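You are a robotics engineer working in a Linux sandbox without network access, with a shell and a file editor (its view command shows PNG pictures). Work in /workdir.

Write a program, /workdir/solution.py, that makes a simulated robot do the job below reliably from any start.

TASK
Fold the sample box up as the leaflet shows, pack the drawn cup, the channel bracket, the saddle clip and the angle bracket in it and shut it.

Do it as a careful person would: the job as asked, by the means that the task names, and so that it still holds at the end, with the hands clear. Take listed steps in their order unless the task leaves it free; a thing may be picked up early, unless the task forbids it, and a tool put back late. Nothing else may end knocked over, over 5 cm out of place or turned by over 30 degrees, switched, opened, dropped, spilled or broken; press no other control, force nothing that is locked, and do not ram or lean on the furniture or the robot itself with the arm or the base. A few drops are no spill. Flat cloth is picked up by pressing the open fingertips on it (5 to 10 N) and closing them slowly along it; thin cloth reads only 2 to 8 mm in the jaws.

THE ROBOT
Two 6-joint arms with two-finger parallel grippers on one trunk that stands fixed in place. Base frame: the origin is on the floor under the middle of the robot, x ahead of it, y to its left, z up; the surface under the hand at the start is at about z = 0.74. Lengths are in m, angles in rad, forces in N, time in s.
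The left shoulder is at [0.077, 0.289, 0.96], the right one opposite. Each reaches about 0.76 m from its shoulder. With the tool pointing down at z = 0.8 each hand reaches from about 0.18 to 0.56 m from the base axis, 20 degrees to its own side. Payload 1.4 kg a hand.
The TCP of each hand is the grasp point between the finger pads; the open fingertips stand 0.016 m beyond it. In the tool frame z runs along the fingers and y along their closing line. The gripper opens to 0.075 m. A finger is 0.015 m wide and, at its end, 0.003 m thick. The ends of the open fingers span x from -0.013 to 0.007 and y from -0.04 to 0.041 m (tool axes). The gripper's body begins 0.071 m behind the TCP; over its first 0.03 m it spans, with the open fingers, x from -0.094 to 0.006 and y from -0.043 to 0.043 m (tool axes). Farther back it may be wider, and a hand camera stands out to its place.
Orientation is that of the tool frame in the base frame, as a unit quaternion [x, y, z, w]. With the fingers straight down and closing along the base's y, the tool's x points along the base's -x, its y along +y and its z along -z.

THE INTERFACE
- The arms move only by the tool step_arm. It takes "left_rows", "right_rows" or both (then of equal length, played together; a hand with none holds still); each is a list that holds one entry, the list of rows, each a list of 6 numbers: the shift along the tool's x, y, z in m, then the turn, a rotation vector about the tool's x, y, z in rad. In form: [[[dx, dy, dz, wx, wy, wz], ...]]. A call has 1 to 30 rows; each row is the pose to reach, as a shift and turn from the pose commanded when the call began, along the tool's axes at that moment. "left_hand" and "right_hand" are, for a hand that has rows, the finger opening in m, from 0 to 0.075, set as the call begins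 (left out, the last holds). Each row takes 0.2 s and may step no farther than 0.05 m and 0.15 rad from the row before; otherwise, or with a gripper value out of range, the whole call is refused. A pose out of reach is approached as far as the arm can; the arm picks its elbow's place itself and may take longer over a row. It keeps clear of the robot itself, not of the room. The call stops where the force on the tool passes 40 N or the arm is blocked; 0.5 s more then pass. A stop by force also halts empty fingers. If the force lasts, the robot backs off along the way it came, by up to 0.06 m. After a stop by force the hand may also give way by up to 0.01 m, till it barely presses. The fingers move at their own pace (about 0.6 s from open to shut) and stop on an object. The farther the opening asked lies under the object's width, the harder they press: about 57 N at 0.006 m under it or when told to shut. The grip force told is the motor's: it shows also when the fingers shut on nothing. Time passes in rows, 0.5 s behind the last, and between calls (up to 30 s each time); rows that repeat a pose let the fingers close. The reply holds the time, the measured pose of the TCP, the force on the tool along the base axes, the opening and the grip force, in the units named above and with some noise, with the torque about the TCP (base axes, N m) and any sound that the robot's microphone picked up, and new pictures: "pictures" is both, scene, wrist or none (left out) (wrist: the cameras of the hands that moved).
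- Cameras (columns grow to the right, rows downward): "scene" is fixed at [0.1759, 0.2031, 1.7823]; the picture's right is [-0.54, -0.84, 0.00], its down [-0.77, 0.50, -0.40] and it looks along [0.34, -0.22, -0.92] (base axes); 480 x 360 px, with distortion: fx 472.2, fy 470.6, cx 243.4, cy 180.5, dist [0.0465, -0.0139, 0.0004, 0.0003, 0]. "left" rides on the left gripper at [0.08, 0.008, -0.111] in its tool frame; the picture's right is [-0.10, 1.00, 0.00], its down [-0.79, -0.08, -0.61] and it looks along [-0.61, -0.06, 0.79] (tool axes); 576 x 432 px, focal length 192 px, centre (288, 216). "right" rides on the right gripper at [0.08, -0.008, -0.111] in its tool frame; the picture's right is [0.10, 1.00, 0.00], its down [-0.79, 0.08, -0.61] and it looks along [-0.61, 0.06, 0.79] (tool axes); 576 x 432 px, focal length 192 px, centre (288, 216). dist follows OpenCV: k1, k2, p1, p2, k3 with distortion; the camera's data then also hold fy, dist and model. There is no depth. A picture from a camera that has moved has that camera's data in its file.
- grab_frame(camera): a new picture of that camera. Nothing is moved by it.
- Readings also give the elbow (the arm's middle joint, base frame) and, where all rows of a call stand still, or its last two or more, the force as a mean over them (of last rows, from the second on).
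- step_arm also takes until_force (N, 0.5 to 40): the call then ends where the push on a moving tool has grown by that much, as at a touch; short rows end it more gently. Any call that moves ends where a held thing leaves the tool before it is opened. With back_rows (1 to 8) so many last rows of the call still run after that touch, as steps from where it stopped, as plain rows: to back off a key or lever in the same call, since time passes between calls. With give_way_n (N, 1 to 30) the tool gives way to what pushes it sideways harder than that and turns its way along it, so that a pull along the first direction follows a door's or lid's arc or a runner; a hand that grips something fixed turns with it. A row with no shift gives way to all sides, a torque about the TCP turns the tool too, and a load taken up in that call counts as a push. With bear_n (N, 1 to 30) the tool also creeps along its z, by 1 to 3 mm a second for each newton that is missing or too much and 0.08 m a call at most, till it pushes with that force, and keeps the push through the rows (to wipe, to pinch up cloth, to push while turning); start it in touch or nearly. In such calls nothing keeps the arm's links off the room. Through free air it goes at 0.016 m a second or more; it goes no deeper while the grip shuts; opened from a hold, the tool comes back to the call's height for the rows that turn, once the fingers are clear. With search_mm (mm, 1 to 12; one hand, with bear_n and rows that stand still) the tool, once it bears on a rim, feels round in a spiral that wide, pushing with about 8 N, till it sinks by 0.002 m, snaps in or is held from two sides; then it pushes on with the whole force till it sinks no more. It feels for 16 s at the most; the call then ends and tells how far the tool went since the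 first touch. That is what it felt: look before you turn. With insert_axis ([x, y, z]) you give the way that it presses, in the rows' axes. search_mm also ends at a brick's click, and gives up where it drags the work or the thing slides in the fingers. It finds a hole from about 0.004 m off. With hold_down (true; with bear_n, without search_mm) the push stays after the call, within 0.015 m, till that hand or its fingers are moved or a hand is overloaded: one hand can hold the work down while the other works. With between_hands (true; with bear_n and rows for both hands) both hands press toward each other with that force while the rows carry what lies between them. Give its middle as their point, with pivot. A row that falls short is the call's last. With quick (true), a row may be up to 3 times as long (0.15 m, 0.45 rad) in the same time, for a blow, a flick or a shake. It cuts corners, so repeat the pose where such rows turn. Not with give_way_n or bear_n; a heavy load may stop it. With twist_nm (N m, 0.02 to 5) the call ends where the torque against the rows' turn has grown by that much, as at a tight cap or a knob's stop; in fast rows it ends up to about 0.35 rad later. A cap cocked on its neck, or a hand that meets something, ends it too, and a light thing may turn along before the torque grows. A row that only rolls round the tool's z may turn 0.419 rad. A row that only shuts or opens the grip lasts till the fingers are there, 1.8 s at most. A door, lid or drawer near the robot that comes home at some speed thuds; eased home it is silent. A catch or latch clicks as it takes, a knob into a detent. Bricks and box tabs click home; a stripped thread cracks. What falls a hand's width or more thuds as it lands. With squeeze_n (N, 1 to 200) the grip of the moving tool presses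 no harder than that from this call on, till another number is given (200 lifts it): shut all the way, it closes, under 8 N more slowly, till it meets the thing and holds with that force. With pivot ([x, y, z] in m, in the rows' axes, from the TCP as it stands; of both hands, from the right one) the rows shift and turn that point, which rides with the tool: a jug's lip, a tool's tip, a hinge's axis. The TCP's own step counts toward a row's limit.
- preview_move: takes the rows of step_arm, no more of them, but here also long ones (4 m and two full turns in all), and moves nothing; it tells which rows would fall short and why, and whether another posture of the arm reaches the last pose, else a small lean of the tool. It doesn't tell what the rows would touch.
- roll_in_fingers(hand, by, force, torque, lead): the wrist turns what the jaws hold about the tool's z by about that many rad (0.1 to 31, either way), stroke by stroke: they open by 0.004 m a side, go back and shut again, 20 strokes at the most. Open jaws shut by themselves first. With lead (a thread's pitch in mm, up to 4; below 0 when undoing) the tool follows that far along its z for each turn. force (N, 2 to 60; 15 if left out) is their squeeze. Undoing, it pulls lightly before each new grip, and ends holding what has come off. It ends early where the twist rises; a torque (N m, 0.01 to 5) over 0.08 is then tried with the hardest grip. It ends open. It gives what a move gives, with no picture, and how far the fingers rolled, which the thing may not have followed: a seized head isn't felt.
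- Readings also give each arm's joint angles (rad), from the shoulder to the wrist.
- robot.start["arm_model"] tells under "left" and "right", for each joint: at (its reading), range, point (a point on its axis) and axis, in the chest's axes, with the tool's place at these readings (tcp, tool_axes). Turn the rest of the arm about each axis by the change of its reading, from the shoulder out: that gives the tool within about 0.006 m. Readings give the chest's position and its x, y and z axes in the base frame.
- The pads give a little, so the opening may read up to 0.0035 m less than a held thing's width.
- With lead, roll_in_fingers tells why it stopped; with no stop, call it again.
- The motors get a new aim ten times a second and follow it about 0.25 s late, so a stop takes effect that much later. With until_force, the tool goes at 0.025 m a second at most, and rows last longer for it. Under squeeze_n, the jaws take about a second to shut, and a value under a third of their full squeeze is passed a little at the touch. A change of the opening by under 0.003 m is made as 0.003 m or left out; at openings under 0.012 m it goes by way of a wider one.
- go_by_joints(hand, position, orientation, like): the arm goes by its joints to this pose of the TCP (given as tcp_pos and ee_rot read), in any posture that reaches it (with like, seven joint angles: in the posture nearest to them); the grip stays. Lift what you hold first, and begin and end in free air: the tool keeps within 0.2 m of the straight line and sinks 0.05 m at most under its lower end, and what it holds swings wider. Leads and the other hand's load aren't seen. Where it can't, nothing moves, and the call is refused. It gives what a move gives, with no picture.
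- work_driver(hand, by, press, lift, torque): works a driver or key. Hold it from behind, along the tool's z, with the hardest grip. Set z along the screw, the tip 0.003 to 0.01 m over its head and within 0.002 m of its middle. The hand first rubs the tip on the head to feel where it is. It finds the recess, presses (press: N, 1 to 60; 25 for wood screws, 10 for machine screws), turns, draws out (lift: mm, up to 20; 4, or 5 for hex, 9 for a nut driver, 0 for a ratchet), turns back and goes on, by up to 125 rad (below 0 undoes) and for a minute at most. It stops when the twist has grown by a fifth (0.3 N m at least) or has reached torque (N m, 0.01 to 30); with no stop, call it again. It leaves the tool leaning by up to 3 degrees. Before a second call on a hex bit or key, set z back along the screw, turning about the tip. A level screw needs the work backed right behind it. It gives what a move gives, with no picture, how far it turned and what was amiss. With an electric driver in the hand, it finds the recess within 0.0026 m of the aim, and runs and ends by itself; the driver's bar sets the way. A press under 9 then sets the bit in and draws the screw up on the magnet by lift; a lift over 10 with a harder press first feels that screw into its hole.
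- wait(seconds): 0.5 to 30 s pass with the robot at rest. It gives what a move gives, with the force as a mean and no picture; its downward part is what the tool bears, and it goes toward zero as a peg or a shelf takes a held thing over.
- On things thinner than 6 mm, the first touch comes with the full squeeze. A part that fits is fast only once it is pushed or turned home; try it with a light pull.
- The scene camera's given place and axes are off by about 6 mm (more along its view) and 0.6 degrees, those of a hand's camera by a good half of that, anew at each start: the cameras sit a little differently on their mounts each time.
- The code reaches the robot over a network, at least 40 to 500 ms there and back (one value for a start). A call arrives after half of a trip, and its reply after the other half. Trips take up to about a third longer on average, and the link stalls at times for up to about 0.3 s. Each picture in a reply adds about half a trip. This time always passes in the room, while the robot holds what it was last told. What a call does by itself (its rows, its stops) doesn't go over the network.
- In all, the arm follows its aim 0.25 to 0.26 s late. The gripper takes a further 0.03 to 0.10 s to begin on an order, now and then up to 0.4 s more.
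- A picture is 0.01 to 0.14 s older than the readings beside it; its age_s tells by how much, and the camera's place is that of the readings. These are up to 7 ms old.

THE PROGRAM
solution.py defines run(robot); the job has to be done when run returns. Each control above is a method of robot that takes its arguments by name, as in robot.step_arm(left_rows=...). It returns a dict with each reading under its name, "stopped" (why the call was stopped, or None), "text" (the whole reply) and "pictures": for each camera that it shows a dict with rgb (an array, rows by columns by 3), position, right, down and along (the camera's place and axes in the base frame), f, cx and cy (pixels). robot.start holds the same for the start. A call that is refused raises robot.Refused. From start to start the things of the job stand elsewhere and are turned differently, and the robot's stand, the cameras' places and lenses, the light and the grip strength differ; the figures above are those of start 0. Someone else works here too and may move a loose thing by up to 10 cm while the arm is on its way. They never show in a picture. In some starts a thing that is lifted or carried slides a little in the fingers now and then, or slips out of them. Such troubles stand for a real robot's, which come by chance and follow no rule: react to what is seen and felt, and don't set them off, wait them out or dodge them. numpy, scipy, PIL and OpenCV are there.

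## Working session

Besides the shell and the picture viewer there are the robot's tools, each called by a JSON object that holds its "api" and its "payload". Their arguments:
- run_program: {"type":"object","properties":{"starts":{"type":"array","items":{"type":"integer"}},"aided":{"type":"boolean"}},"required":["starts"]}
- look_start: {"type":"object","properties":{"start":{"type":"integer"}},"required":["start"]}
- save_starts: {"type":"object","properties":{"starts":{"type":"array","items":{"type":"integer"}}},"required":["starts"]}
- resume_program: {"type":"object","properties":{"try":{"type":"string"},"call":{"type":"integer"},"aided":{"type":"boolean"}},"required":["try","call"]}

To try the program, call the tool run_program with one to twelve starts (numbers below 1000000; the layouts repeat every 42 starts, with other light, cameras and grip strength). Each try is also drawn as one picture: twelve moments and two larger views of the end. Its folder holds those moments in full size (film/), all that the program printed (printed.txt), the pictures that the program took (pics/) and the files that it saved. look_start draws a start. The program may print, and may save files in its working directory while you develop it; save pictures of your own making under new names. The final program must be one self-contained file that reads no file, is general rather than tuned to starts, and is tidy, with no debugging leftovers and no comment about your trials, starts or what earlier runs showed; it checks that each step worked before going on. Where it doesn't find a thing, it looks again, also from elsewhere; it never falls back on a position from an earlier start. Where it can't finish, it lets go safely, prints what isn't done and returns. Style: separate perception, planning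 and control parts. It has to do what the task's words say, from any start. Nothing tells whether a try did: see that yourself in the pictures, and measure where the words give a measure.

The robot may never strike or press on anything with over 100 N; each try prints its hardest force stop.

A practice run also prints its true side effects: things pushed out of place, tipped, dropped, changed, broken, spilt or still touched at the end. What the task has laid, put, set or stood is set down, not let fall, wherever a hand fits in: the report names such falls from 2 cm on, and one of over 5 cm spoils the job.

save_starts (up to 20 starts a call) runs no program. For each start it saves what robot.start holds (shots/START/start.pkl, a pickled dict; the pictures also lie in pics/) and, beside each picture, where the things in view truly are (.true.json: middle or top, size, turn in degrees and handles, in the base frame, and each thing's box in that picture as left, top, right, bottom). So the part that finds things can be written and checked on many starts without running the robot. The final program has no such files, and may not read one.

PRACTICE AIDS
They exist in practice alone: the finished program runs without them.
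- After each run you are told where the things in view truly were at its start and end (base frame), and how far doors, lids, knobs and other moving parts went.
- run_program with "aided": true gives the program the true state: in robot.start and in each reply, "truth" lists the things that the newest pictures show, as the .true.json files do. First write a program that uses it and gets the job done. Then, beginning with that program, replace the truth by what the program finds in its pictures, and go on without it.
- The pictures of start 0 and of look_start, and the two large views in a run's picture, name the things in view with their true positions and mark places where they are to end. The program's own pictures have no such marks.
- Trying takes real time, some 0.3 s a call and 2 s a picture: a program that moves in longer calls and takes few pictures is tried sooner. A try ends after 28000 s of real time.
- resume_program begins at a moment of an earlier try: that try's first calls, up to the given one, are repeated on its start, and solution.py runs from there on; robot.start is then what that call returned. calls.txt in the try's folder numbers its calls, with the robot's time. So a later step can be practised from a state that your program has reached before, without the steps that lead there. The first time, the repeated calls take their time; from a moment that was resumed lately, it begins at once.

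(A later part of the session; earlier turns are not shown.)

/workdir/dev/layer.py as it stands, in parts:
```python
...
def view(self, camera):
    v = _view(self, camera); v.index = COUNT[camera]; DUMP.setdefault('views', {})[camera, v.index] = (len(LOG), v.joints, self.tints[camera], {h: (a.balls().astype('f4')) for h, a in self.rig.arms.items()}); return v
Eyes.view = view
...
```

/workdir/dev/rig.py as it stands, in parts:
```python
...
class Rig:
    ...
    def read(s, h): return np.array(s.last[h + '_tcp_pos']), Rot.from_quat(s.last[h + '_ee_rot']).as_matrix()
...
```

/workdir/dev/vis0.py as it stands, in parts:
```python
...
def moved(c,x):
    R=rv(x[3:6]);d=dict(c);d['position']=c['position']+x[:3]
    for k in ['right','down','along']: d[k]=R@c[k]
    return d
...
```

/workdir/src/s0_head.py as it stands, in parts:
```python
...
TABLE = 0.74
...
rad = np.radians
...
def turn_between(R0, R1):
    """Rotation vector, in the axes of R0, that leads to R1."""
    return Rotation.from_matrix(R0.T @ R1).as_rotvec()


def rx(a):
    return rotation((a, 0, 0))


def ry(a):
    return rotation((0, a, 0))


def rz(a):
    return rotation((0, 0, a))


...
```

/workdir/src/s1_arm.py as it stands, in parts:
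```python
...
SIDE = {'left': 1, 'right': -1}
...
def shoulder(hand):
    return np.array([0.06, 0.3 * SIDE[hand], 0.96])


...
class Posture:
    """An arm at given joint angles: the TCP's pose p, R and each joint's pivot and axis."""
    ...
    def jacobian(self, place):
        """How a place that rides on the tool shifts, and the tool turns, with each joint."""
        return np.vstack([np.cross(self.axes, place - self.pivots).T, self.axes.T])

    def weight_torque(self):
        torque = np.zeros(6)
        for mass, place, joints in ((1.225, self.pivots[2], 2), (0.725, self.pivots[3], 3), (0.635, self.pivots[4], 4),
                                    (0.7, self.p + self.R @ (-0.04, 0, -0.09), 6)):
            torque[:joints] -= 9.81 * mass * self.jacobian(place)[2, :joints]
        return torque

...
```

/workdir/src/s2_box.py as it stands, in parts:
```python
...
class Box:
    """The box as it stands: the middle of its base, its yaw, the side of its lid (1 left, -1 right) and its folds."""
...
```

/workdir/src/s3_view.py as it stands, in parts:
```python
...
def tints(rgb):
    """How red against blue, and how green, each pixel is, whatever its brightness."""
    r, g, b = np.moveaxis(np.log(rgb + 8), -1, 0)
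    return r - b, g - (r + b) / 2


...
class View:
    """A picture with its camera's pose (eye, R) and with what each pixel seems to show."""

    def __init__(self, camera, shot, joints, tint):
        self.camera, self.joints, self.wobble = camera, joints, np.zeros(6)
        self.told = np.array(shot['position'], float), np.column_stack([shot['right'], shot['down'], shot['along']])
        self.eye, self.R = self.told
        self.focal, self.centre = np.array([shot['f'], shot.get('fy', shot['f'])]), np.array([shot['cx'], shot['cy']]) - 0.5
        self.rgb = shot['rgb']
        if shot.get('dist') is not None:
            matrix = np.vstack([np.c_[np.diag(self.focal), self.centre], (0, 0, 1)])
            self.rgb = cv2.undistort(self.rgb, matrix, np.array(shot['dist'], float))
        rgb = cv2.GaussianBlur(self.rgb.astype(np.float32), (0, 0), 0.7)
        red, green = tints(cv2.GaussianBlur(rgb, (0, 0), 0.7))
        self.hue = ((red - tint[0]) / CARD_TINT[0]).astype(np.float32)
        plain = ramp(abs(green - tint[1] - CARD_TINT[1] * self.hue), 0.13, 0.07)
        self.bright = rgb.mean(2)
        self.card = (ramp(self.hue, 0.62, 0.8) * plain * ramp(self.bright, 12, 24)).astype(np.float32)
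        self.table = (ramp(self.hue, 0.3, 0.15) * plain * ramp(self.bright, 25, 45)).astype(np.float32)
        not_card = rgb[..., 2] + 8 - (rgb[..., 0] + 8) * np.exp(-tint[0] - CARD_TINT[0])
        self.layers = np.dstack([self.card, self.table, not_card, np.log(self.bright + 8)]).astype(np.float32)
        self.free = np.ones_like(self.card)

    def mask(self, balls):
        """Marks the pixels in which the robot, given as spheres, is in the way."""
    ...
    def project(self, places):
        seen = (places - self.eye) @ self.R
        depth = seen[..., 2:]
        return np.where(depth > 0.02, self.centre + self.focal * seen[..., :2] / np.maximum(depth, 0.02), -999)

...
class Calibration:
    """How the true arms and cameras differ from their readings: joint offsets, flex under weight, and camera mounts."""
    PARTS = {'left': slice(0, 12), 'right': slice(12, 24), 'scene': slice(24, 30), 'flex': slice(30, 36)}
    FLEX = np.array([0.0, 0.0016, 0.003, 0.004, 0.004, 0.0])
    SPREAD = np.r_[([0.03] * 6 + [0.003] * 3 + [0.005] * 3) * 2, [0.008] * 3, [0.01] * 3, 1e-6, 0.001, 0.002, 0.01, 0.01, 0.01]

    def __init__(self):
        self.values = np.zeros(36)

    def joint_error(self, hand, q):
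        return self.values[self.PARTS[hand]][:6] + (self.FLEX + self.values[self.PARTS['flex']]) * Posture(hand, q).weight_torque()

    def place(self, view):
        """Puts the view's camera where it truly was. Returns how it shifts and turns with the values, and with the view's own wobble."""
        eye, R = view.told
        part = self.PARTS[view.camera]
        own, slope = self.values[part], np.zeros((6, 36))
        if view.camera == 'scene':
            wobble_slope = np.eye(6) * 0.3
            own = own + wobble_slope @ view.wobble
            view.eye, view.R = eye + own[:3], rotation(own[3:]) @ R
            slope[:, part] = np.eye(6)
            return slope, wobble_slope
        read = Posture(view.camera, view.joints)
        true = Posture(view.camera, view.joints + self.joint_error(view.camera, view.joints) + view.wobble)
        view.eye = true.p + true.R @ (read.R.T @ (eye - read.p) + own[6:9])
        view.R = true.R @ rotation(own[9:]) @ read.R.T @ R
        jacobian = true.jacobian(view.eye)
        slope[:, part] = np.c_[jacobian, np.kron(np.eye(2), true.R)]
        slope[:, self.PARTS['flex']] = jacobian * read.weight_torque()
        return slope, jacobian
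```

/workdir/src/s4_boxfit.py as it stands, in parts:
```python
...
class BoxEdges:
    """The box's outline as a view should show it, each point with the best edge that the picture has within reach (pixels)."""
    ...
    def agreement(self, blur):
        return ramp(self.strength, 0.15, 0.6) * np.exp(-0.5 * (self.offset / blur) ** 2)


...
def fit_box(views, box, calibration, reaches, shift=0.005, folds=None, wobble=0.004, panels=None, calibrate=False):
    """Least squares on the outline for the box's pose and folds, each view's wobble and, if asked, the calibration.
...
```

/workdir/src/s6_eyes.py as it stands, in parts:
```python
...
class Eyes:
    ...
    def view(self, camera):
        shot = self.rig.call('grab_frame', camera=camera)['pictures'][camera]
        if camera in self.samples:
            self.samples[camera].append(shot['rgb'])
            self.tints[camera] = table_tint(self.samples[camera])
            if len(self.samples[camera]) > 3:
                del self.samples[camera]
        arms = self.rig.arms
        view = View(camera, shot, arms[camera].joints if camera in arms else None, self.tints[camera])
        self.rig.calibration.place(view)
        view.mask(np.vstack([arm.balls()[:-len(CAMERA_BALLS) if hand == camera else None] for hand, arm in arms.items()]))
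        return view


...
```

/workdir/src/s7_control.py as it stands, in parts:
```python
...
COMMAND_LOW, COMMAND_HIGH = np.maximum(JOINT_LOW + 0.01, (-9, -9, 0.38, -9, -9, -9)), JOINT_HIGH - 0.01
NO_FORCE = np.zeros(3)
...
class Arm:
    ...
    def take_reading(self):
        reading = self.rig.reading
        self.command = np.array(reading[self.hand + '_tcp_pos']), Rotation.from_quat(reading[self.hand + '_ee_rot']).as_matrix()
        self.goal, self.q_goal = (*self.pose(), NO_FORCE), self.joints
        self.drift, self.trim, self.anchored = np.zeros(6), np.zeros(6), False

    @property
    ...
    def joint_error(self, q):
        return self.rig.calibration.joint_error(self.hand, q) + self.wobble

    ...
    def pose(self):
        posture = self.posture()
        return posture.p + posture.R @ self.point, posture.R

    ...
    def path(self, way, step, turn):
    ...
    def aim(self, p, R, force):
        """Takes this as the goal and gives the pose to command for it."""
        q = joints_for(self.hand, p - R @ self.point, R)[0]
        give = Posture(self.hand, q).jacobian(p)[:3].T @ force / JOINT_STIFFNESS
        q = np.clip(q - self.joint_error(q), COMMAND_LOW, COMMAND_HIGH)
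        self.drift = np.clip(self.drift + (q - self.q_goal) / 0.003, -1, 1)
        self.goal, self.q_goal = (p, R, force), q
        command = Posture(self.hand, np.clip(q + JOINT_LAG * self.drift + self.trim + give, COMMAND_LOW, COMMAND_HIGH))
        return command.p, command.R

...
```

{"api": "run_program", "payload": {"starts": [0,13,26], "aided": true}}

```text
start 0: the program ran to its end; ended at 154 s after 76 calls; force stops 0; side effects: none; picture: runs/048_start0/film.png
truly, at the start (base frame, m): sample box middle [0.474, -0.088, 0.741], turned 23.0 degrees; drawn cup middle [0.479, -0.415, 0.749], turned -137.0 degrees; sample box inside top [0.474, -0.086, 0.743], turned 23.0 degrees; channel bracket middle [0.3, -0.337, 0.749], turned 178.0 degrees; saddle clip middle [0.436, 0.286, 0.749], turned -151.0 degrees; angle bracket middle [0.644, 0.26, 0.749], turned -145.0 degrees; sample box left lid wing middle [0.297, 0.068, 0.741], turned to 0.0 degrees (shut 90.0, open 0.0); sample box lid middle [0.392, 0.105, 0.741], turned to 0.0 degrees (shut 90.0, open 0.0); sample box lid flap middle [0.354, 0.195, 0.741], turned to 0.0 degrees (shut 90.0, open 0.0); sample box left back ear middle [0.329, -0.033, 0.741], turned to 0.0 degrees (shut 90.0, open 0.0); sample box back wall middle [0.432, 0.011, 0.741], turned to -0.0 degrees (shut 90.0, open 0.0); sample box left side middle [0.371, -0.132, 0.741], turned to 0.0 degrees (shut 90.0, open 0.0); sample box right lid wing middle [0.484, 0.148, 0.741], turned to 0.0 degrees (shut 90.0, open 0.0); sample box left front ear middle [0.413, -0.23, 0.741], turned to -0.0 degrees (shut 90.0, open 0.0); sample box right back ear middle [0.535, 0.055, 0.741], turned to 0.0 degrees (shut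 90.0, open 0.0); sample box front wall middle [0.516, -0.186, 0.741], turned to -0.0 degrees (shut 90.0, open 0.0)
truly, at the end (base frame, m): sample box middle [0.474, -0.088, 0.741], turned 23.0 degrees; drawn cup middle [0.479, -0.415, 0.749], turned -137.0 degrees; sample box inside top [0.474, -0.086, 0.743], turned 23.0 degrees; channel bracket middle [0.3, -0.337, 0.749], turned 178.0 degrees; saddle clip middle [0.436, 0.286, 0.749], turned -151.0 degrees; angle bracket middle [0.644, 0.26, 0.749], turned -145.0 degrees; sample box lid flap middle [0.354, 0.195, 0.741], turned to 0.0 degrees (shut 90.0, open 0.0); sample box left front ear middle [0.413, -0.23, 0.741], turned to -0.0 degrees (shut 90.0, open 0.0); sample box left side middle [0.371, -0.132, 0.741], turned to 0.0 degrees (shut 90.0, open 0.0); sample box inner wall middle [0.539, -0.239, 0.741], turned to -0.0 degrees (shut 90.0, open 0.0); sample box wall top middle [0.528, -0.213, 0.741], turned to -0.0 degrees (shut 90.0, open 0.0); sample box lid middle [0.392, 0.105, 0.741], turned to 0.0 degrees (shut 90.0, open 0.0); sample box right lid wing middle [0.484, 0.148, 0.741], turned to 0.0 degrees (shut 90.0, open 0.0); sample box front wall middle [0.516, -0.186, 0.741], turned to -0.0 degrees (shut 90.0, open 0.0); sample box left lid wing middle [0.297, 0.068, 0.741], turned to 0.0 degrees (shut 90.0, open 0.0); sample box left back ear middle [0.329, -0.033, 0.741], turned to 0.0 degrees (shut 90.0, open 0.0)
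truly, parts that move: sample box left lid wing turns from 90 (shut) to 0 (open) degrees: 0 at the start, 0 to 0 on the way, 0 at the end; sample box lid turns from 90 (shut) to 0 (open) degrees: 0 at the start, 0 to 0 on the way, 0 at the end; sample box lid flap turns from 90 (shut) to 0 (open) degrees: 0 at the start, 0 to 0 on the way, 0 at the end; sample box left back ear turns from 90 (shut) to 0 (open) degrees: 0 at the start, 0 to 0 on the way, 0 at the end; sample box back wall turns from 90 (shut) to 0 (open) degrees: -0 at the start, -0 to -0 on the way, -0 at the end; sample box left side turns from 90 (shut) to 0 (open) degrees: 0 at the start, 0 to 0 on the way, 0 at the end; sample box right lid wing turns from 90 (shut) to 0 (open) degrees: 0 at the start, 0 to 0 on the way, 0 at the end; sample box left front ear turns from 90 (shut) to 0 (open) degrees: -0 at the start, -0 to -0 on the way, -0 at the end

start 13: the program ran to its end; ended at 163 s after 76 calls; force stops 0; side effects: none; picture: runs/048_start13/film.png
truly, at the start (base frame, m): sample box middle [0.506, 0.025, 0.741], turned 133.0 degrees; drawn cup middle [0.427, -0.311, 0.749], turned -153.0 degrees; sample box inside top [0.505, 0.023, 0.743], turned 133.0 degrees; channel bracket middle [0.599, -0.311, 0.749], turned -137.0 degrees; saddle clip middle [0.401, 0.219, 0.749], turned 162.0 degrees; angle bracket middle [0.516, 0.359, 0.749], turned 76.0 degrees; sample box right back ear middle [0.351, 0.033, 0.741], turned to 0.0 degrees (shut 90.0, open 0.0); sample box right side middle [0.429, 0.106, 0.741], turned to 0.0 degrees (shut 90.0, open 0.0); sample box right lid wing middle [0.281, -0.046, 0.741], turned to 0.0 degrees (shut 90.0, open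 0.0); sample box right front ear middle [0.508, 0.18, 0.741], turned to -0.0 degrees (shut 90.0, open 0.0); sample box back wall middle [0.428, -0.049, 0.741], turned to -0.0 degrees (shut 90.0, open 0.0); sample box lid flap middle [0.282, -0.185, 0.741], turned to 0.0 degrees (shut 90.0, open 0.0); sample box lid middle [0.353, -0.118, 0.741], turned to -0.0 degrees (shut 90.0, open 0.0); sample box front wall middle [0.584, 0.098, 0.741], turned to -0.0 degrees (shut 90.0, open 0.0); sample box left lid wing middle [0.42, -0.195, 0.741], turned to 0.0 degrees (shut 90.0, open 0.0); sample box wall top middle [0.605, 0.118, 0.741], turned to -0.0 degrees (shut 90.0, open 0.0)
truly, at the end (base frame, m): sample box middle [0.506, 0.025, 0.741], turned 133.0 degrees; drawn cup middle [0.427, -0.311, 0.749], turned -153.0 degrees; sample box inside top [0.505, 0.023, 0.743], turned 133.0 degrees; channel bracket middle [0.599, -0.311, 0.749], turned -137.0 degrees; saddle clip middle [0.401, 0.219, 0.749], turned 162.0 degrees; angle bracket middle [0.516, 0.359, 0.749], turned 76.0 degrees; sample box lid flap middle [0.282, -0.185, 0.741], turned to 0.0 degrees (shut 90.0, open 0.0); sample box left lid wing middle [0.42, -0.195, 0.741], turned to 0.0 degrees (shut 90.0, open 0.0); sample box lid middle [0.353, -0.118, 0.741], turned to -0.0 degrees (shut 90.0, open 0.0); sample box right front ear middle [0.508, 0.18, 0.741], turned to -0.0 degrees (shut 90.0, open 0.0); sample box left back ear middle [0.504, -0.13, 0.741], turned to 0.0 degrees (shut 90.0, open 0.0); sample box right side middle [0.429, 0.106, 0.741], turned to 0.0 degrees (shut 90.0, open 0.0); sample box right lid wing middle [0.281, -0.046, 0.741], turned to 0.0 degrees (shut 90.0, open 0.0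); sample box back wall middle [0.428, -0.049, 0.741], turned to -0.0 degrees (shut 90.0, open 0.0); sample box right back ear middle [0.351, 0.033, 0.741], turned to 0.0 degrees (shut 90.0, open 0.0)
truly, parts that move: sample box right back ear turns from 90 (shut) to 0 (open) degrees: 0 at the start, 0 to 0 on the way, 0 at the end; sample box right side turns from 90 (shut) to 0 (open) degrees: 0 at the start, 0 to 0 on the way, 0 at the end; sample box right lid wing turns from 90 (shut) to 0 (open) degrees: 0 at the start, 0 to 0 on the way, 0 at the end; sample box right front ear turns from 90 (shut) to 0 (open) degrees: -0 at the start, -0 to -0 on the way, -0 at the end; sample box back wall turns from 90 (shut) to 0 (open) degrees: -0 at the start, -0 to -0 on the way, -0 at the end; sample box lid flap turns from 90 (shut) to 0 (open) degrees: 0 at the start, 0 to 0 on the way, 0 at the end; sample box lid turns from 90 (shut) to 0 (open) degrees: -0 at the start, -0 to -0 on the way, -0 at the end; sample box front wall turns from 90 (shut) to 0 (open) degrees: -0 at the start, -0 to -0 on the way, -0 at the end

start 26: the program ran to its end; ended at 130 s after 63 calls; force stops 0; side effects: none; picture: runs/048_start26/film.png
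truly, at the start (base frame, m): sample box middle [0.497, -0.02, 0.741], turned -5.0 degrees; drawn cup middle [0.75, -0.249, 0.749], turned 161.0 degrees; sample box inside top [0.497, -0.018, 0.743], turned -5.0 degrees; channel bracket middle [0.559, -0.299, 0.749], turned -158.0 degrees; saddle clip middle [0.648, 0.365, 0.749], turned 42.0 degrees; angle bracket middle [0.416, 0.321, 0.749], turned 168.0 degrees; sample box lid flap middle [0.522, 0.286, 0.741], turned to 0.0 degrees (shut 90.0, open 0.0); sample box left lid wing middle [0.413, 0.2, 0.741], turned to 0.0 degrees (shut 90.0, open 0.0); sample box inner wall middle [0.484, -0.184, 0.741], turned to -0.0 degrees (shut 90.0, open 0.0); sample box lid middle [0.514, 0.188, 0.741], turned to 0.0 degrees (shut 90.0, open 0.0)
truly, at the end (base frame, m): sample box middle [0.497, -0.02, 0.741], turned -5.0 degrees; drawn cup middle [0.75, -0.249, 0.749], turned 161.0 degrees; sample box inside top [0.497, -0.018, 0.743], turned -5.0 degrees; channel bracket middle [0.528, -0.304, 0.749], turned -151.0 degrees; saddle clip middle [0.648, 0.365, 0.749], turned 42.0 degrees; angle bracket middle [0.416, 0.321, 0.749], turned 168.0 degrees; sample box left lid wing middle [0.413, 0.2, 0.741], turned to 0.0 degrees (shut 90.0, open 0.0); sample box lid flap middle [0.522, 0.286, 0.741], turned to 0.0 degrees (shut 90.0, open 0.0); sample box inner wall middle [0.484, -0.184, 0.741], turned to -0.0 degrees (shut 90.0, open 0.0); sample box lid middle [0.514, 0.188, 0.741], turned to 0.0 degrees (shut 90.0, open 0.0); sample box left front ear middle [0.377, -0.118, 0.741], turned to -0.0 degrees (shut 90.0, open 0.0); sample box wall top middle [0.486, -0.156, 0.741], turned to -0.0 degrees (shut 90.0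, open 0.0); sample box left back ear middle [0.394, 0.095, 0.741], turned to 0.0 degrees (shut 90.0, open 0.0); sample box front wall middle [0.488, -0.127, 0.741], turned to -0.0 degrees (shut 90.0, open 0.0); sample box back wall middle [0.506, 0.087, 0.741], turned to -0.0 degrees (shut 90.0, open 0.0); sample box right lid wing middle [0.616, 0.183, 0.741], turned to 0.0 degrees (shut 90.0, open 0.0)
truly, parts that move: sample box lid flap turns from 90 (shut) to 0 (open) degrees: 0 at the start, 0 to 0 on the way, 0 at the end; sample box left lid wing turns from 90 (shut) to 0 (open) degrees: 0 at the start, 0 to 0 on the way, 0 at the end; sample box inner wall turns from 90 (shut) to 0 (open) degrees: -0 at the start, -0 to -0 on the way, -0 at the end; sample box lid turns from 90 (shut) to 0 (open) degrees: 0 at the start, 0 to 0 on the way, 0 at the end; sample box left back ear turns from 90 (shut) to 0 (open) degrees: 0 at the start, 0 to 0 on the way, 0 at the end; sample box back wall turns from 90 (shut) to 0 (open) degrees: -0 at the start, -0 to -0 on the way, -0 at the end; sample box right lid wing turns from 90 (shut) to 0 (open) degrees: 0 at the start, 0 to 0 on the way, 0 at the end; sample box left front ear turns from 90 (shut) to 0 (open) degrees: -0 at the start, -0 to -0 on the way, -0 at the end
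```

```bash
cd /workdir; for d in runs/048*; do grep -v "True" $d/notes.txt | cut -c1-260; done
```

```text
[2 t4] anchor [ -7.207   5.214 -10.84    4.812  -1.617  -9.146] [ -3.207  -3.786 -10.84    4.812  -1.617  -5.146]
[4 t9] anchor [  1.793 -10.786  -3.84    0.812   0.383   1.854] [  1.793 -10.786  -3.84    0.812   0.383   1.854]
[45 t89] box err [0.1 6.9] 0.78 wobble [1.6 1.  0.8 0.9 1.3 0.7]
[45 t89] cal [-21.8 -10.4  -0.2  14.9 -19.3 -20.6  -0.    1.3  -5.2   4.    0.4   0.1  -2.2 -20.9  14.8 -20.7 -28.5  35.8  -2.2  -0.    0.3   1.   -3.5   1.   -5.3  -0.9   6.9   3.5   5.6   2.4   0.   -0.8  -1.2
   4.9   0.2   1. ]
[76 t154] cpu 9
[2 t3] anchor [-0.207  3.214  1.16  -0.188 -1.617  1.854] [-2.207  1.214  1.16  -0.188 -1.617  1.854]
[4 t8] anchor [  8.793 -12.786   3.16   -2.188   0.383   8.854] [  4.793 -10.786   1.16   -0.188   0.383   6.854]
[30 t60] right 0.49 False [ 0.7  63.42] [  5.  -9.  20. -13. -13.   8.] [ 2. -6.  4.  1.  2. -2.]
[45 t92] box err [ -5.2 -10.8] -1.18 wobble [1.9 1.3 0.8 0.6 1.6 1.2]
[45 t92] cal [ 21.8  -3.7  -7.1 -14.2   6.   -2.2  -3.5  -3.8   2.9   4.5   2.6   1.3 -23.1  -1.6 -12.2  45.5  -1.6 -17.7  -3.2  -0.5   0.1   0.9  -3.7  -0.3  -1.8   1.9   1.9   2.7   3.7 -14.8   0.   -1.2   0.1
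   1.7  -1.4   2.6]
[76 t162] cpu 9
[2 t4] anchor [ 1.793  1.214  1.16  -2.188  0.383  2.854] [ 1.793  1.214 -0.84  -2.188  0.383  2.854]
[4 t7] anchor [-2.207  5.214 -3.84   7.812 -2.617  1.854] [-2.207  5.214 -3.84   7.812 -2.617  1.854]
[45 t89] box err [9.9 5.1] 1.47 wobble [2.1 1.2 1.1 1.  1.5 1.5]
[45 t89] cal [-22.8  -0.7  -9.2  -8.1 -10.1  53.8   2.4   0.4  -0.8   2.    1.5  -1.6  27.   -6.7  -8.2 -53.1  38.8  -0.9  -2.4  -0.4   0.2  -3.7  -3.2   0.2   8.2   3.   -4.3  -3.9 -13.9  21.2   0.   -1.4  -0.9
   4.3   1.4   3.5]
[63 t130] cpu 9
```

```bash
cd /workdir; cat > dev/off.py <<'E'
import glob,pickle,time,os,sys
for f in sorted(glob.glob('/workdir/src/s[0-8]*.py')): exec(open(f).read())
np.set_printoptions(precision=2,suppress=True,linewidth=190)
class Run:
    def __init__(s,name):
        s.dir=sorted(glob.glob(f'/workdir/runs/{name}*'))[-1]; s.log,s.dump=pickle.load(open(s.dir+'/log.pkl','rb'))
        s.files={c:sorted(glob.glob(f'{s.dir}/pics/*_{c}.png'),key=lambda f:int(os.path.basename(f).split('_')[0])) for c in ('scene','left','right')}
        s.first={c:int(os.path.basename(f[0]).startswith('000')) if f else 0 for c,f in s.files.items()}
    def truth(s,n=None):
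        T={}
        for _,_,r in s.log[:n]:
            for t in r.get('truth') or []: T[t['name']]=t
        return T
    def view(s,cam,i,cal=None):
        n,q,tint,balls=s.dump['views'][cam,i]; shot=dict(s.log[n-1][2]['pictures'][cam]); shot['rgb']=cv2.imread(s.files[cam][i-1+s.first[cam]])[...,::-1].copy()
        v=View(cam,shot,q,tint); v.index=i; v.n=n
        if cal: cal.place(v)
        v.mask(np.vstack([b[:-6 if h==cam else None] for h,b in balls.items()])); return v
def mkbox(d): return Box(d['middle'],d['yaw'],d['mirror'],d['folds'])
def mkcal(d): c=Calibration(); c.values=d['values'].copy(); return c
def tile(ims,n,path='/workdir/tmp/a.png'):
    h=max(i.shape[0] for i in ims);w=max(i.shape[1] for i in ims)
    W=np.zeros((h*((len(ims)+n-1)//n),w*n,3),np.uint8)
    for k,i in enumerate(ims): W[h*(k//n):h*(k//n)+i.shape[0],w*(k%n):w*(k%n)+i.shape[1]]=i
    cv2.imwrite(path,W[...,::-1])
def overlay(v,box,sc=1.5):
    im=cv2.resize(v.rgb,None,fx=sc,fy=sc,interpolation=cv2.INTER_CUBIC); im=(im*(0.6+0.4*cv2.resize(v.free,im.shape[1::-1]))[...,None]).astype('uint8'); e=BoxEdges(v,box,4)
    for (x,y),a,w in zip((e.pixel+.5)*sc,e.agreement(1.8),e.weight):
        if w>0: cv2.circle(im,(int(x),int(y)),1,(0,255,0) if a>0.5 else (255,0,0),-1)
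    return im
E
cat > tmp/t2.py <<'E'
exec(open('dev/off.py').read())
data=[]
for name in ('047_start40','048_start0','048_start13','048_start26'):
    r=Run(name); b,c,L,_=r.dump['cal']; b=mkbox(b); cal=mkcal(c); T=r.truth(40)['sample box']; V=[]
    for cam,i,q,w,k in L:
        if k and cam!='scene': v=r.view(cam,i,cal); v.wobble=w; V.append(v)
    for v in V: fit_box([v],b,cal,(3,3),shift=1e-5,wobble=0.05)
    # refine true yaw from lid centre
    TT=r.truth(45); d=np.array(TT['sample box lid flap']['centre'])-TT['sample box inner wall']['centre']; yaw=np.arctan2(d[1],d[0])-np.pi/2*b.mirror
    tb=Box(T['centre'],yaw,b.mirror); A=rz(tb.yaw-b.yaw)
    for v in V:
        eye=tb.middle+A@(v.eye-b.middle); R=A@v.R
        prev=[x[2] for x in r.log[:v.n] if 'clock' in x[2]]; rows=[x[1] for x in r.log[:v.n] if v.camera+'_rows' in x[1]][-1][v.camera+'_rows'][0]
        hist=[np.delete(p[v.camera+'_joint angles'],2) for p in prev]; dq=hist[-1]-hist[-2]
        data.append((name,v.camera,v.joints,v.told,eye,R,np.sign(dq)))
pickle.dump(data,open('tmp/caldata.pkl','wb'))
E
python3 tmp/t2.py; cat > tmp/t3.py <<'E'
exec(open('dev/off.py').read())
data=pickle.load(open('tmp/caldata.pkl','rb')); keys=sorted({d[:2] for d in data})
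def solve(feats,show=False,per=False):
    A=[];y=[]
    for name,h,q,(e0,R0),eye,R,sg in data:
        P=Posture(h,q); J=P.jacobian(e0); tau=P.weight_torque()
        tw=np.r_[eye-e0,R0@turn_between(R0,R)]
        row=np.zeros((6,12*len(keys))); k=keys.index((name,h)); row[:,12*k:12*k+12]=np.c_[J,np.kron(np.eye(2),P.R)]
        F={'flex':J*tau,'play':J*sg,'gain':J*(q-[0,.5,1.5,1,1.57,0]),'gplay':J*np.tanh(tau/0.1),'z':np.eye(6)[:,2:3],'sin':np.c_[J*np.sin(q),J*np.cos(q)],'base':np.vstack([np.c_[np.eye(3),np.cross(np.eye(3),e0-shoulder(h)).T],np.c_[np.zeros((3,3)),np.eye(3)]])}
        ex=[]
        for f in feats:
            if f[-1]=='*':
                M=F[f[:-1]]; Z=np.zeros((6,M.shape[1]*len(keys))); Z[:,k*M.shape[1]:(k+1)*M.shape[1]]=M; ex.append(Z)
            else: ex.append(F[f])
        # residual expressed at the blank
        S=np.eye(6); S[:3,3:]=np.cross(np.eye(3),np.array([0,0,TABLE-e0[2]])).T; W=np.diag([1/.0004]*3+[1/.002]*3)@S
        A.append(W@np.hstack([row]+ex)); y.append(W@tw)
    A=np.vstack(A);y=np.concatenate(y); n=A.shape[1]; pr=np.r_[np.tile([.03]*6+[.003]*3+[.005]*3,len(keys)),np.full(n-12*len(keys),.02)]
    x=np.linalg.solve(A.T@A+np.diag(pr**-2),A.T@y); res=(y-A@x).reshape(-1,6)
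    print(feats,n,'rms',res.std(0)*[.4,.4,.4,2,2,2],'chi',round((res**2).sum()),'of',res.size, x[12*len(keys):]*1000 if n-12*len(keys)<20 else '')
    if show: print((x[:12*len(keys)].reshape(-1,12)*1000).round(1)); print((x[12*len(keys):].reshape(len(keys),-1)*1000).round(1)) if per else 0
for f in (['flex'],['flex*'],['flex','play'],['flex','gain'],['flex','gain*'],['flex','gplay'],['flex','z'],['flex','sin*'],['flex','base*']): solve(f)
E
python3 tmp/t3.py
```

```text
['flex'] 102 rms [1.28 1.19 1.82 4.25 4.87 4.4 ] chi 3930 of 426 [ 0.    1.35  4.29  6.35 15.77 89.53]
['flex*'] 144 rms [0.96 1.12 1.36 4.93 4.54 4.34] chi 2926 of 426 
['flex', 'play'] 108 rms [1.24 1.04 1.76 3.97 4.68 3.45] chi 3431 of 426 [ 0.    2.13  5.35  6.16 10.92 46.74 -3.18 -1.36  0.59 -0.05 -0.92 -1.84]
['flex', 'gain'] 108 rms [1.27 1.1  1.84 4.3  4.84 3.89] chi 3780 of 426 [ 0.   -0.92  6.26  3.62 69.58 81.67 -7.67 14.15 -1.32 -2.52 24.95 -0.35]
['flex', 'gain*'] 150 rms [0.82 0.92 1.43 5.05 4.7  3.58] chi 2659 of 426 
['flex', 'gplay'] 108 rms [1.3  1.11 1.83 4.35 4.79 4.14] chi 3835 of 426 [  0.     1.48   3.83   7.43  -5.59   2.29   0.   -18.2   -3.5   -0.22   5.78  26.01]
['flex', 'z'] 103 rms [1.28 1.19 1.82 4.26 4.87 4.4 ] chi 3931 of 426 [ 0.    1.38  4.12  6.43 15.6  87.81 -0.31]
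['flex', 'sin*'] 198 rms [0.71 0.72 1.35 5.02 4.41 3.81] chi 2321 of 426 
['flex', 'base*'] 150 rms [0.58 0.76 0.88 2.81 3.45 2.99] chi 1264 of 426 
```

```bash
cd /workdir; sed -i '$d' tmp/t3.py; cat >> tmp/t3.py <<'E'
print(keys)
solve(['base*'],True,True) if 0 else None
import re
src=open('tmp/t3.py').read()
def solve2():
    global data
    old=data
    data=[(n,h,q,(Posture(h,q+Calibration.FLEX*Posture(h,q).weight_torque()).p+Posture(h,q+Calibration.FLEX*Posture(h,q).weight_torque()).R@Posture(h,q).R.T@(t[0]-Posture(h,q).p),Posture(h,q+Calibration.FLEX*Posture(h,q).weight_torque()).R@Posture(h,q).R.T@t[1]),e,R,s) for n,h,q,t,e,R,s in old]
    solve(['base*'],True,True)
solve2()
E
python3 tmp/t3.py
```

```text
[('047_start40', 'left'), ('047_start40', 'right'), ('048_start0', 'left'), ('048_start0', 'right'), ('048_start13', 'left'), ('048_start13', 'right'), ('048_start26', 'left'), ('048_start26', 'right')]
['base*'] 144 rms [0.59 0.87 0.94 3.72 3.56 2.89] chi 1498 of 426 
[[ -0.2 -25.1  14.8 -31.8  13.5  22.2  -3.6   1.7   1.7  -0.1   0.5  -0.3]
 [ 10.9 -12.3 -14.8 -19.9  37.1 -24.1  -4.6  -1.2  -3.5  -3.1  -5.5   0. ]
 [ -4.8 -22.2   6.4   9.4 -22.8 -15.5   0.2   1.3  -5.9   4.5  -1.8   1.7]
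 [ -3.1 -26.6  12.5 -19.7 -32.   46.7  -2.8   1.1  -0.9   4.8  -2.1   0.8]
 [ -2.  -21.3  16.5 -19.1   3.3  -2.   -3.4  -2.7   2.    4.8   1.5   1.9]
 [  0.1 -18.8  15.8  30.5 -10.5 -15.5  -2.4  -0.8  -2.3   1.4  -5.6  -0.1]
 [ -1.2  -2.6  -6.6  -8.9 -21.   57.2   3.    0.4  -2.5   4.6   2.1  -1.9]
 [ 10.1 -29.4  -5.7 -49.7  30.9   6.7  -3.5  -0.3  -1.1  -4.7  -3.6   0.5]]
[[  0.1  -4.3   2.1   4.   -2.8   0.1]
 [ -9.4   2.4  -5.4  -2.5 -17.4   4.8]
 [  7.2  -1.6  -0.2   2.8  -3.4   2.2]
 [ -0.7  -5.9  -2.6  -1.8  -9.9  -1.4]
 [  1.1  -3.1  -3.7  -1.7 -15.    0.9]
 [ 16.7   3.   -1.3  -6.1 -11.2   0. ]
 [ -1.2   3.6  -2.1   9.7 -21.4   0.5]
 [-13.2   1.   -4.1  -5.7  -7.2   4.5]]
```

```bash
cd /workdir; cat > tmp/t3.py <<'E'
exec(open('dev/off.py').read())
data=pickle.load(open('tmp/caldata.pkl','rb')); keys=sorted({d[:2] for d in data})
rows=[];Y=[];FE={}
for name,h,q,(e0,R0),eye,R,sg in data:
    P=Posture(h,q); J=P.jacobian(e0); tau=P.weight_torque(); s=SIDE[h]
    tw=np.r_[eye-e0,R0@turn_between(R0,R)]
    row=np.zeros((6,12*len(keys))); k=keys.index((name,h)); row[:,12*k:12*k+12]=np.c_[J,np.kron(np.eye(2),P.R)]
    S=np.eye(6); S[:3,3:]=np.cross(np.eye(3),np.array([0,0,TABLE-e0[2]])).T; W=np.diag([1/.0004]*3+[1/.002]*3)@S
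    rows.append(W@row);Y.append(W@tw)
    F={}
    turned=rz(-s*q[0]); fr={'base':(np.eye(3),P.pivots[0]),'turn':(turned,P.pivots[1]),'upper':(turned@ry(q[1]),P.pivots[2]),'fore':(P.fore,P.pivots[3]),'wrist':(P.wrist,P.pivots[4]),'lean':(P.wrist@rx(s*(q[4]-np.pi/2)),P.pivots[4])}
    for n,(A,o) in fr.items():
        for i,a in enumerate('xyz'):
            F[n+'_t'+a]=np.r_[A[:,i],0,0,0]; F[n+'_r'+a]=np.r_[np.cross(A[:,i],e0-o),A[:,i]]
    for j in range(6):
        F[f'flex{j}']=J[:,j]*tau[j]; F[f'play{j}']=J[:,j]*sg[j]; F[f'gain{j}']=J[:,j]*(q[j]-[0,.5,1.5,1,1.57,0][j]); F[f'sq{j}']=J[:,j]*(q[j]-[0,.5,1.5,1,1.57,0][j])**2
    F['focal']=np.r_[R0[:,2]*(e0[2]-TABLE),0,0,0]; F['height']=np.r_[0,0,e0[2]-TABLE,0,0,0]
    for n,c in F.items():
        FE.setdefault(n,[]).append((W@c)[:,None]); Z=np.zeros((6,len(keys))); Z[:,k]=W@c; FE.setdefault(n+'*',[]).append(Z)
        FE.setdefault(n+'~',[]).append((W@c)[:,None]*s)
A0=np.vstack(rows);y=np.concatenate(Y);FE={k:np.vstack(v) for k,v in FE.items()}
def solve(fs):
    A=np.hstack([A0]+[FE[f] for f in fs]); n=A.shape[1]; pr=np.r_[np.tile([.03]*6+[.003]*3+[.005]*3,len(keys)),np.full(n-12*len(keys),.02)]
    x=np.linalg.solve(A.T@A+np.diag(pr**-2),A.T@y); res=(y-A@x); return (res**2).sum()+((x/pr)**2).sum()+6*(n-12*len(keys)),x,res.reshape(-1,6)
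fs=['flex1','flex2','flex3']
for it in range(7):
    sc=sorted((solve(fs+[f])[0],f) for f in FE if f not in fs); fs.append(sc[0][1]); c,x,res=solve(fs)
    print([(round(a),f) for a,f in sc[:4]],res.std(0)*[.4,.4,.4,2,2,2],(x[-FE[fs[-1]].shape[1]:]*1000).round(1))
print(x[96:99]*1000)
E
python3 tmp/t3.py
```

```text
[(2361, 'base_tx*'), (2719, 'turn_tx*'), (3418, 'fore_tx*'), (3452, 'fore_tz*')] [0.77 0.98 1.29 3.8  3.86 3.97] [ -2.   -9.9   5.8  -0.3   0.5  15.3  -0.6 -14. ]
[(2013, 'base_ry*'), (2021, 'base_rx*'), (2042, 'base_ry'), (2047, 'base_rx~')] [0.74 0.92 1.06 4.01 3.88 3.04] [ -8.9 -20.   -7.4 -11.1 -13.7 -19.4 -32.2 -13.5]
[(1728, 'play0'), (1759, 'flex4'), (1763, 'play0*'), (1781, 'gain4')] [0.68 0.68 1.07 3.93 3.83 2.33] [-2.4]
[(1517, 'gain4'), (1520, 'flex4'), (1535, 'gain4*'), (1544, 'flex4*')] [0.67 0.62 1.03 2.84 3.79 2.37] [-10.]
[(1349, 'base_ty*'), (1388, 'upper_rx*'), (1410, 'fore_ty*'), (1410, 'turn_ty*')] [0.66 0.57 0.9  2.75 3.45 2.07] [-2.7  1.8 -0.1 -6.5 -2.3  1.5  4.5  0.2]
[(1256, 'upper_rx~'), (1265, 'upper_rx*'), (1307, 'play4*'), (1307, 'play1*')] [0.56 0.54 0.89 2.63 3.42 1.87] [6.]
[(1208, 'play1*'), (1228, 'turn_tx~'), (1230, 'play3'), (1231, 'play1~')] [0.52 0.5  0.76 2.76 3.63 1.9 ] [-1.9 -0.7 -1.6  0.8 -0.1 -1.1 -2.5  0.3]
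[0.64 3.03 7.39]
```

```bash
cd /workdir; python3 - <<'E'
s=open('tmp/t3.py').read()
s=s.replace("    for n,c in F.items():\n","""    for i,a in enumerate('xyz'):
        for n,c in (('W_t'+a,np.eye(6)[i]),('W_r'+a,np.r_[np.cross(np.eye(3)[i],e0-[0,0,0.96]),np.eye(3)[i]])):
            Z=np.zeros((6,len(keys)//2)); Z[:,k//2]=W@c; FE.setdefault(n,[]).append(Z)
    for n,c in F.items():
""").replace("fs=['flex1','flex2','flex3']","fs=['flex1','flex2','flex3','W_tx','W_ty','W_rz']; print(solve(fs)[0],solve(fs)[1][96:]*1000)").replace("print(x[96:99]*1000)","print(x[96:]*1000); print((x[:96].reshape(-1,12)*1000).round(1))")
open('tmp/t3.py','w').write(s)
E
python3 tmp/t3.py
```

```text
2301.5783489939818 [  1.05   4.57   4.8   -5.87   2.62   7.91  -7.47   0.38  -2.66  -2.     3.55 -13.15 -11.52  24.49 -21.26]
[(1946, 'base_ry*'), (1956, 'base_rx*'), (1977, 'base_ry'), (1979, 'base_rx~')] [0.73 0.91 1.02 3.96 3.71 2.92] [ -8.8 -19.8  -7.2 -11.7 -13.6 -19.5 -32.7 -13.9]
[(1666, 'play0'), (1692, 'flex4'), (1697, 'play0*'), (1714, 'gain4')] [0.67 0.67 1.03 3.88 3.65 2.17] [-2.4]
[(1456, 'gain4'), (1459, 'flex4'), (1474, 'gain4*'), (1483, 'flex4*')] [0.67 0.6  0.99 2.74 3.61 2.23] [-10.]
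[(1345, 'upper_rx*'), (1363, 'upper_rx~'), (1379, 'base_ty*'), (1382, 'turn_tx*')] [0.57 0.55 0.95 2.62 3.44 1.96] [  3.3  -5.6   6.2 -11.7  -0.5  -3.    4.9 -12.5]
[(1295, 'base_ty*'), (1297, 'turn_tx*'), (1300, 'play1*'), (1321, 'turn_ty*')] [0.56 0.51 0.89 2.59 3.35 1.84] [-2.8  3.   2.  -3.3 -2.5  1.5  2.8 -0.1]
[(1249, 'play1*'), (1269, 'play3'), (1274, 'play1~'), (1274, 'play1')] [0.52 0.47 0.75 2.72 3.57 1.87] [-2.  -0.8 -1.5  0.8  0.  -1.1 -2.4  0.2]
[(1220, 'play3*'), (1225, 'base_tz~'), (1225, 'turn_tz~'), (1229, 'play3~')] [0.55 0.48 0.69 2.57 3.24 1.9 ] [ 1.3 -0.7 -0.4 -2.3 -1.3 -1.   1.4 -2.3]
[  0.67   2.88   7.3   -7.96   0.74   6.64 -10.39   0.44  -1.32  -0.93   2.94 -12.49 -11.39  22.17 -17.05  -8.63 -20.19  -6.36 -16.04 -16.9  -19.59 -34.45 -16.46  -2.85  -9.37   6.6   -8.06
   4.73  -8.51   0.43  -4.88   3.42 -10.84  -2.7    3.14   1.45  -2.76  -2.75   1.82   2.84   0.09  -2.72  -0.48  -1.38   1.92   0.57  -0.74  -3.23   1.35   1.34  -0.71  -0.4   -2.32  -1.28
  -0.97   1.41  -2.26]
[[-13.6  -1.3 -11.2 -16.8   7.6  24.6  -4.2   1.5   3.2  -2.3   2.   -1.2]
 [ 21.9  13.9 -23.5 -23.8  29.7 -24.4  -3.9  -1.4  -0.8  -1.5  -6.4  -0. ]
 [-19.6  -1.1 -12.4  18.8 -26.  -15.2   0.2   1.1  -4.1   3.   -1.1   0.1]
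 [  2.7  -4.1   2.5 -16.8 -42.   47.4  -1.9   0.9   1.5   6.3  -2.6   0.8]
 [ 17.6  -1.9   7.7 -18.9  -0.8  -3.6  -2.3  -2.9   4.3   3.8   0.9   1.2]
 [-24.1   9.2  -0.7  36.1 -14.1 -14.8  -2.2  -0.9  -0.3   3.5  -4.4  -0.1]
 [-19.   34.6 -22.2 -10.  -21.6  58.6   2.6   0.2  -1.3   2.5   5.6  -1.7]
 [ 23.9   3.1 -17.4 -49.5  20.2   6.7  -2.6  -0.3   1.5  -2.2  -4.3   0.3]]
```

```bash
cd /workdir; python3 - <<'E'
s=open('tmp/t3.py').read()
s=s[:s.index("fs=['flex1'")]+'''
fs=['W_tx','W_ty','W_rz','flex1','flex2','flex3','flex4','play0']
c,x,res=solve(fs); print(round(c),res.std(0)*[.4,.4,.4,2,2,2],x[108:]*1000)
for it in range(4):
    sc=sorted((solve(fs+[f])[0],f) for f in FE if f not in fs and f[-1]!='*'); fs.append(sc[0][1]); c,x,res=solve(fs)
    print([(round(a),f) for a,f in sc[:6]],res.std(0)*[.4,.4,.4,2,2,2],(x[108:]*1000).round(1))
'''
open('tmp/t3.py','w').write(s)
E
python3 tmp/t3.py
```

```text
1934 [0.67 0.71 1.25 3.52 3.56 3.35] [ 1.13  3.41  7.38 12.1  -2.35]
[(1492, 'base_ry'), (1507, 'W_ry'), (1613, 'base_rx~'), (1760, 'play1'), (1795, 'turn_rx~'), (1804, 'upper_rx~')] [0.69 0.61 1.05 2.75 3.63 2.35] [  0.6   1.1   9.   20.7  -2.2 -19.1]
[(1398, 'upper_rx~'), (1458, 'play3'), (1467, 'play4'), (1468, 'wrist_rz~'), (1470, 'turn_tx~'), (1472, 'play5')] [0.59 0.58 1.04 2.67 3.61 2.18] [  0.2   2.2   7.8  20.8  -2.5 -18.4   5.9]
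[(1370, 'play3'), (1374, 'turn_tx~'), (1376, 'W_rx'), (1381, 'play1~'), (1382, 'play1'), (1384, 'flex2~')] [0.59 0.54 1.05 2.65 3.44 2.2 ] [  0.4   2.5   7.4  21.1  -2.7 -18.3   5.7  -0.9]
[(1345, 'W_rx'), (1348, 'turn_tx~'), (1354, 'play1~'), (1355, 'sq3'), (1356, 'flex2~'), (1358, 'upper_rx')] [0.57 0.54 1.01 2.66 3.48 2.12] [  0.4   2.6   7.3  21.1  -2.8 -18.5   5.8  -1.    0.9  -0.7  -3.1   5.9]
```

```bash
cd /workdir; python3 - <<'E'
import re
s=open('src/s3_view.py').read()
s=s.replace("FLEX = np.array([0.0, 0.0016, 0.003, 0.004, 0.004, 0.0])","FLEX = np.array([0.0, 0.0011, 0.0034, 0.007, 0.012, 0.0])\n    PLAY = np.array([0.0024, 0.0, 0.0, 0.0, 0.0, 0.0])")
s=s.replace("1e-6, 0.001, 0.002, 0.01, 0.01, 0.01]","1e-6, 0.0006, 0.001, 0.004, 0.006, 0.001]")
s=s.replace("""    def joint_error(self, hand, q):
        return self.values[self.PARTS[hand]][:6] + (self.FLEX + self.values[self.PARTS['flex']]) * Posture(hand, q).weight_torque()""","""    def joint_error(self, hand, q, drift):
        \"\"\"True angles less read ones; drift tells, from -1 to 1, which way each joint last moved.\"\"\"
        flex = (self.FLEX + self.values[self.PARTS['flex']]) * Posture(hand, q).weight_torque()
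        return self.values[self.PARTS[hand]][:6] + flex - self.PLAY * drift""")
s=s.replace("self.joint_error(view.camera, view.joints)","self.joint_error(view.camera, view.joints, view.drift)")
s=s.replace("def __init__(self, camera, shot, joints, tint):\n        self.camera, self.joints, self.wobble = camera, joints, np.zeros(6)","def __init__(self, camera, shot, tint, joints=None, drift=None):\n        self.camera, self.joints, self.drift, self.wobble = camera, joints, drift, np.zeros(6)")
s=s.replace("joint offsets, flex under weight, and camera mounts","joint offsets, flex under weight, play, and camera mounts")
open('src/s3_view.py','w').write(s)
s=open('src/s6_eyes.py').read()
s=s.replace("View(camera, shot, arms[camera].joints if camera in arms else None, self.tints[camera])","View(camera, shot, self.tints[camera], *((arms[camera].joints, arms[camera].drift) if camera in arms else ()))")
open('src/s6_eyes.py','w').write(s)
s=open('src/s7_control.py').read()
s=s.replace("""        self.goal, self.q_goal = (*self.pose(), NO_FORCE), self.joints
        self.drift, self.trim, self.anchored = np.zeros(6), np.zeros(6), False""","""        self.drift, self.trim, self.anchored = np.zeros(6), np.zeros(6), False
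        self.goal, self.q_goal = (*self.pose(), NO_FORCE), self.joints""")
s=s.replace("calibration.joint_error(self.hand, q) +","calibration.joint_error(self.hand, q, self.drift) +")
s=s.replace("""        q = np.clip(q - self.joint_error(q), COMMAND_LOW, COMMAND_HIGH)
        self.drift = np.clip(self.drift + (q - self.q_goal) / 0.003, -1, 1)
""","""        self.drift = np.clip(self.drift + (q - self.joint_error(q) - self.q_goal) / 0.003, -1, 1)
        q = np.clip(q - self.joint_error(q), COMMAND_LOW, COMMAND_HIGH)
""")
open('src/s7_control.py','w').write(s)
s=open('dev/off.py').read()
s=s.replace("n,q,tint,balls=s.dump","n,q,tint,balls,*dr=s.dump").replace("View(cam,shot,q,tint)","View(cam,shot,tint,q,dr[0] if dr else np.zeros(6))")
open('dev/off.py','w').write(s)
s=open('dev/layer.py').read()
s=s.replace("self.rig.arms.items()}); return v","self.rig.arms.items()}, v.drift); return v")
open('dev/layer.py','w').write(s)
E
cat > tmp/t4.py <<'E'
exec(open('dev/off.py').read())
def load(name):
    r=Run(name); b,c,L,_=r.dump['cal']; b=mkbox(b); cal=mkcal(c); V=[]
    for cam,i,q,w,k in L:
        v=r.view(cam,i,cal); v.wobble=w; v.kept=k; V.append(v)
    K=[v for v in V if v.kept]
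    for _ in range(2): b=fit_box(K,b,cal,(5,3,3),shift=0.03,wobble=0.002,calibrate=True)
    TT=r.truth(45); d=np.array(TT['sample box lid flap']['centre'])-TT['sample box inner wall']['centre']; yaw=np.arctan2(d[1],d[0])-np.pi/2*b.mirror
    g=lambda t:(b.middle+rz(b.yaw-yaw)@((np.array(t['centre'])-TT['sample box']['centre'])*[1,1,0]),rad(t['yaw'])+b.yaw-yaw)
    return r,b,cal,V,g
if __name__=='__main__':
  ims=[]
  for n in ('drawn cup','channel bracket','saddle clip','angle bracket'):
    row=[]
    for name in ('047_start40','048_start0','048_start13'):
        r,b,cal,V,g=load(name)
        for m,cam,i,q in r.dump['parts']:
            if m!=n: continue
            v=r.view(cam,i,cal); p,yaw=g(r.truth(v.n)[n]); u=v.project((p+[0,0,.009])[None])[0]
            row.append(cv2.resize(cv2.getRectSubPix(v.rgb,(84,84),tuple(u)),None,fx=3,fy=3,interpolation=cv2.INTER_CUBIC))
    ims+=(row[::max(1,len(row)//6)]+row)[:6]
  tile(ims,6)
E
python3 tmp/t4.py
```

```text
(no output)
```

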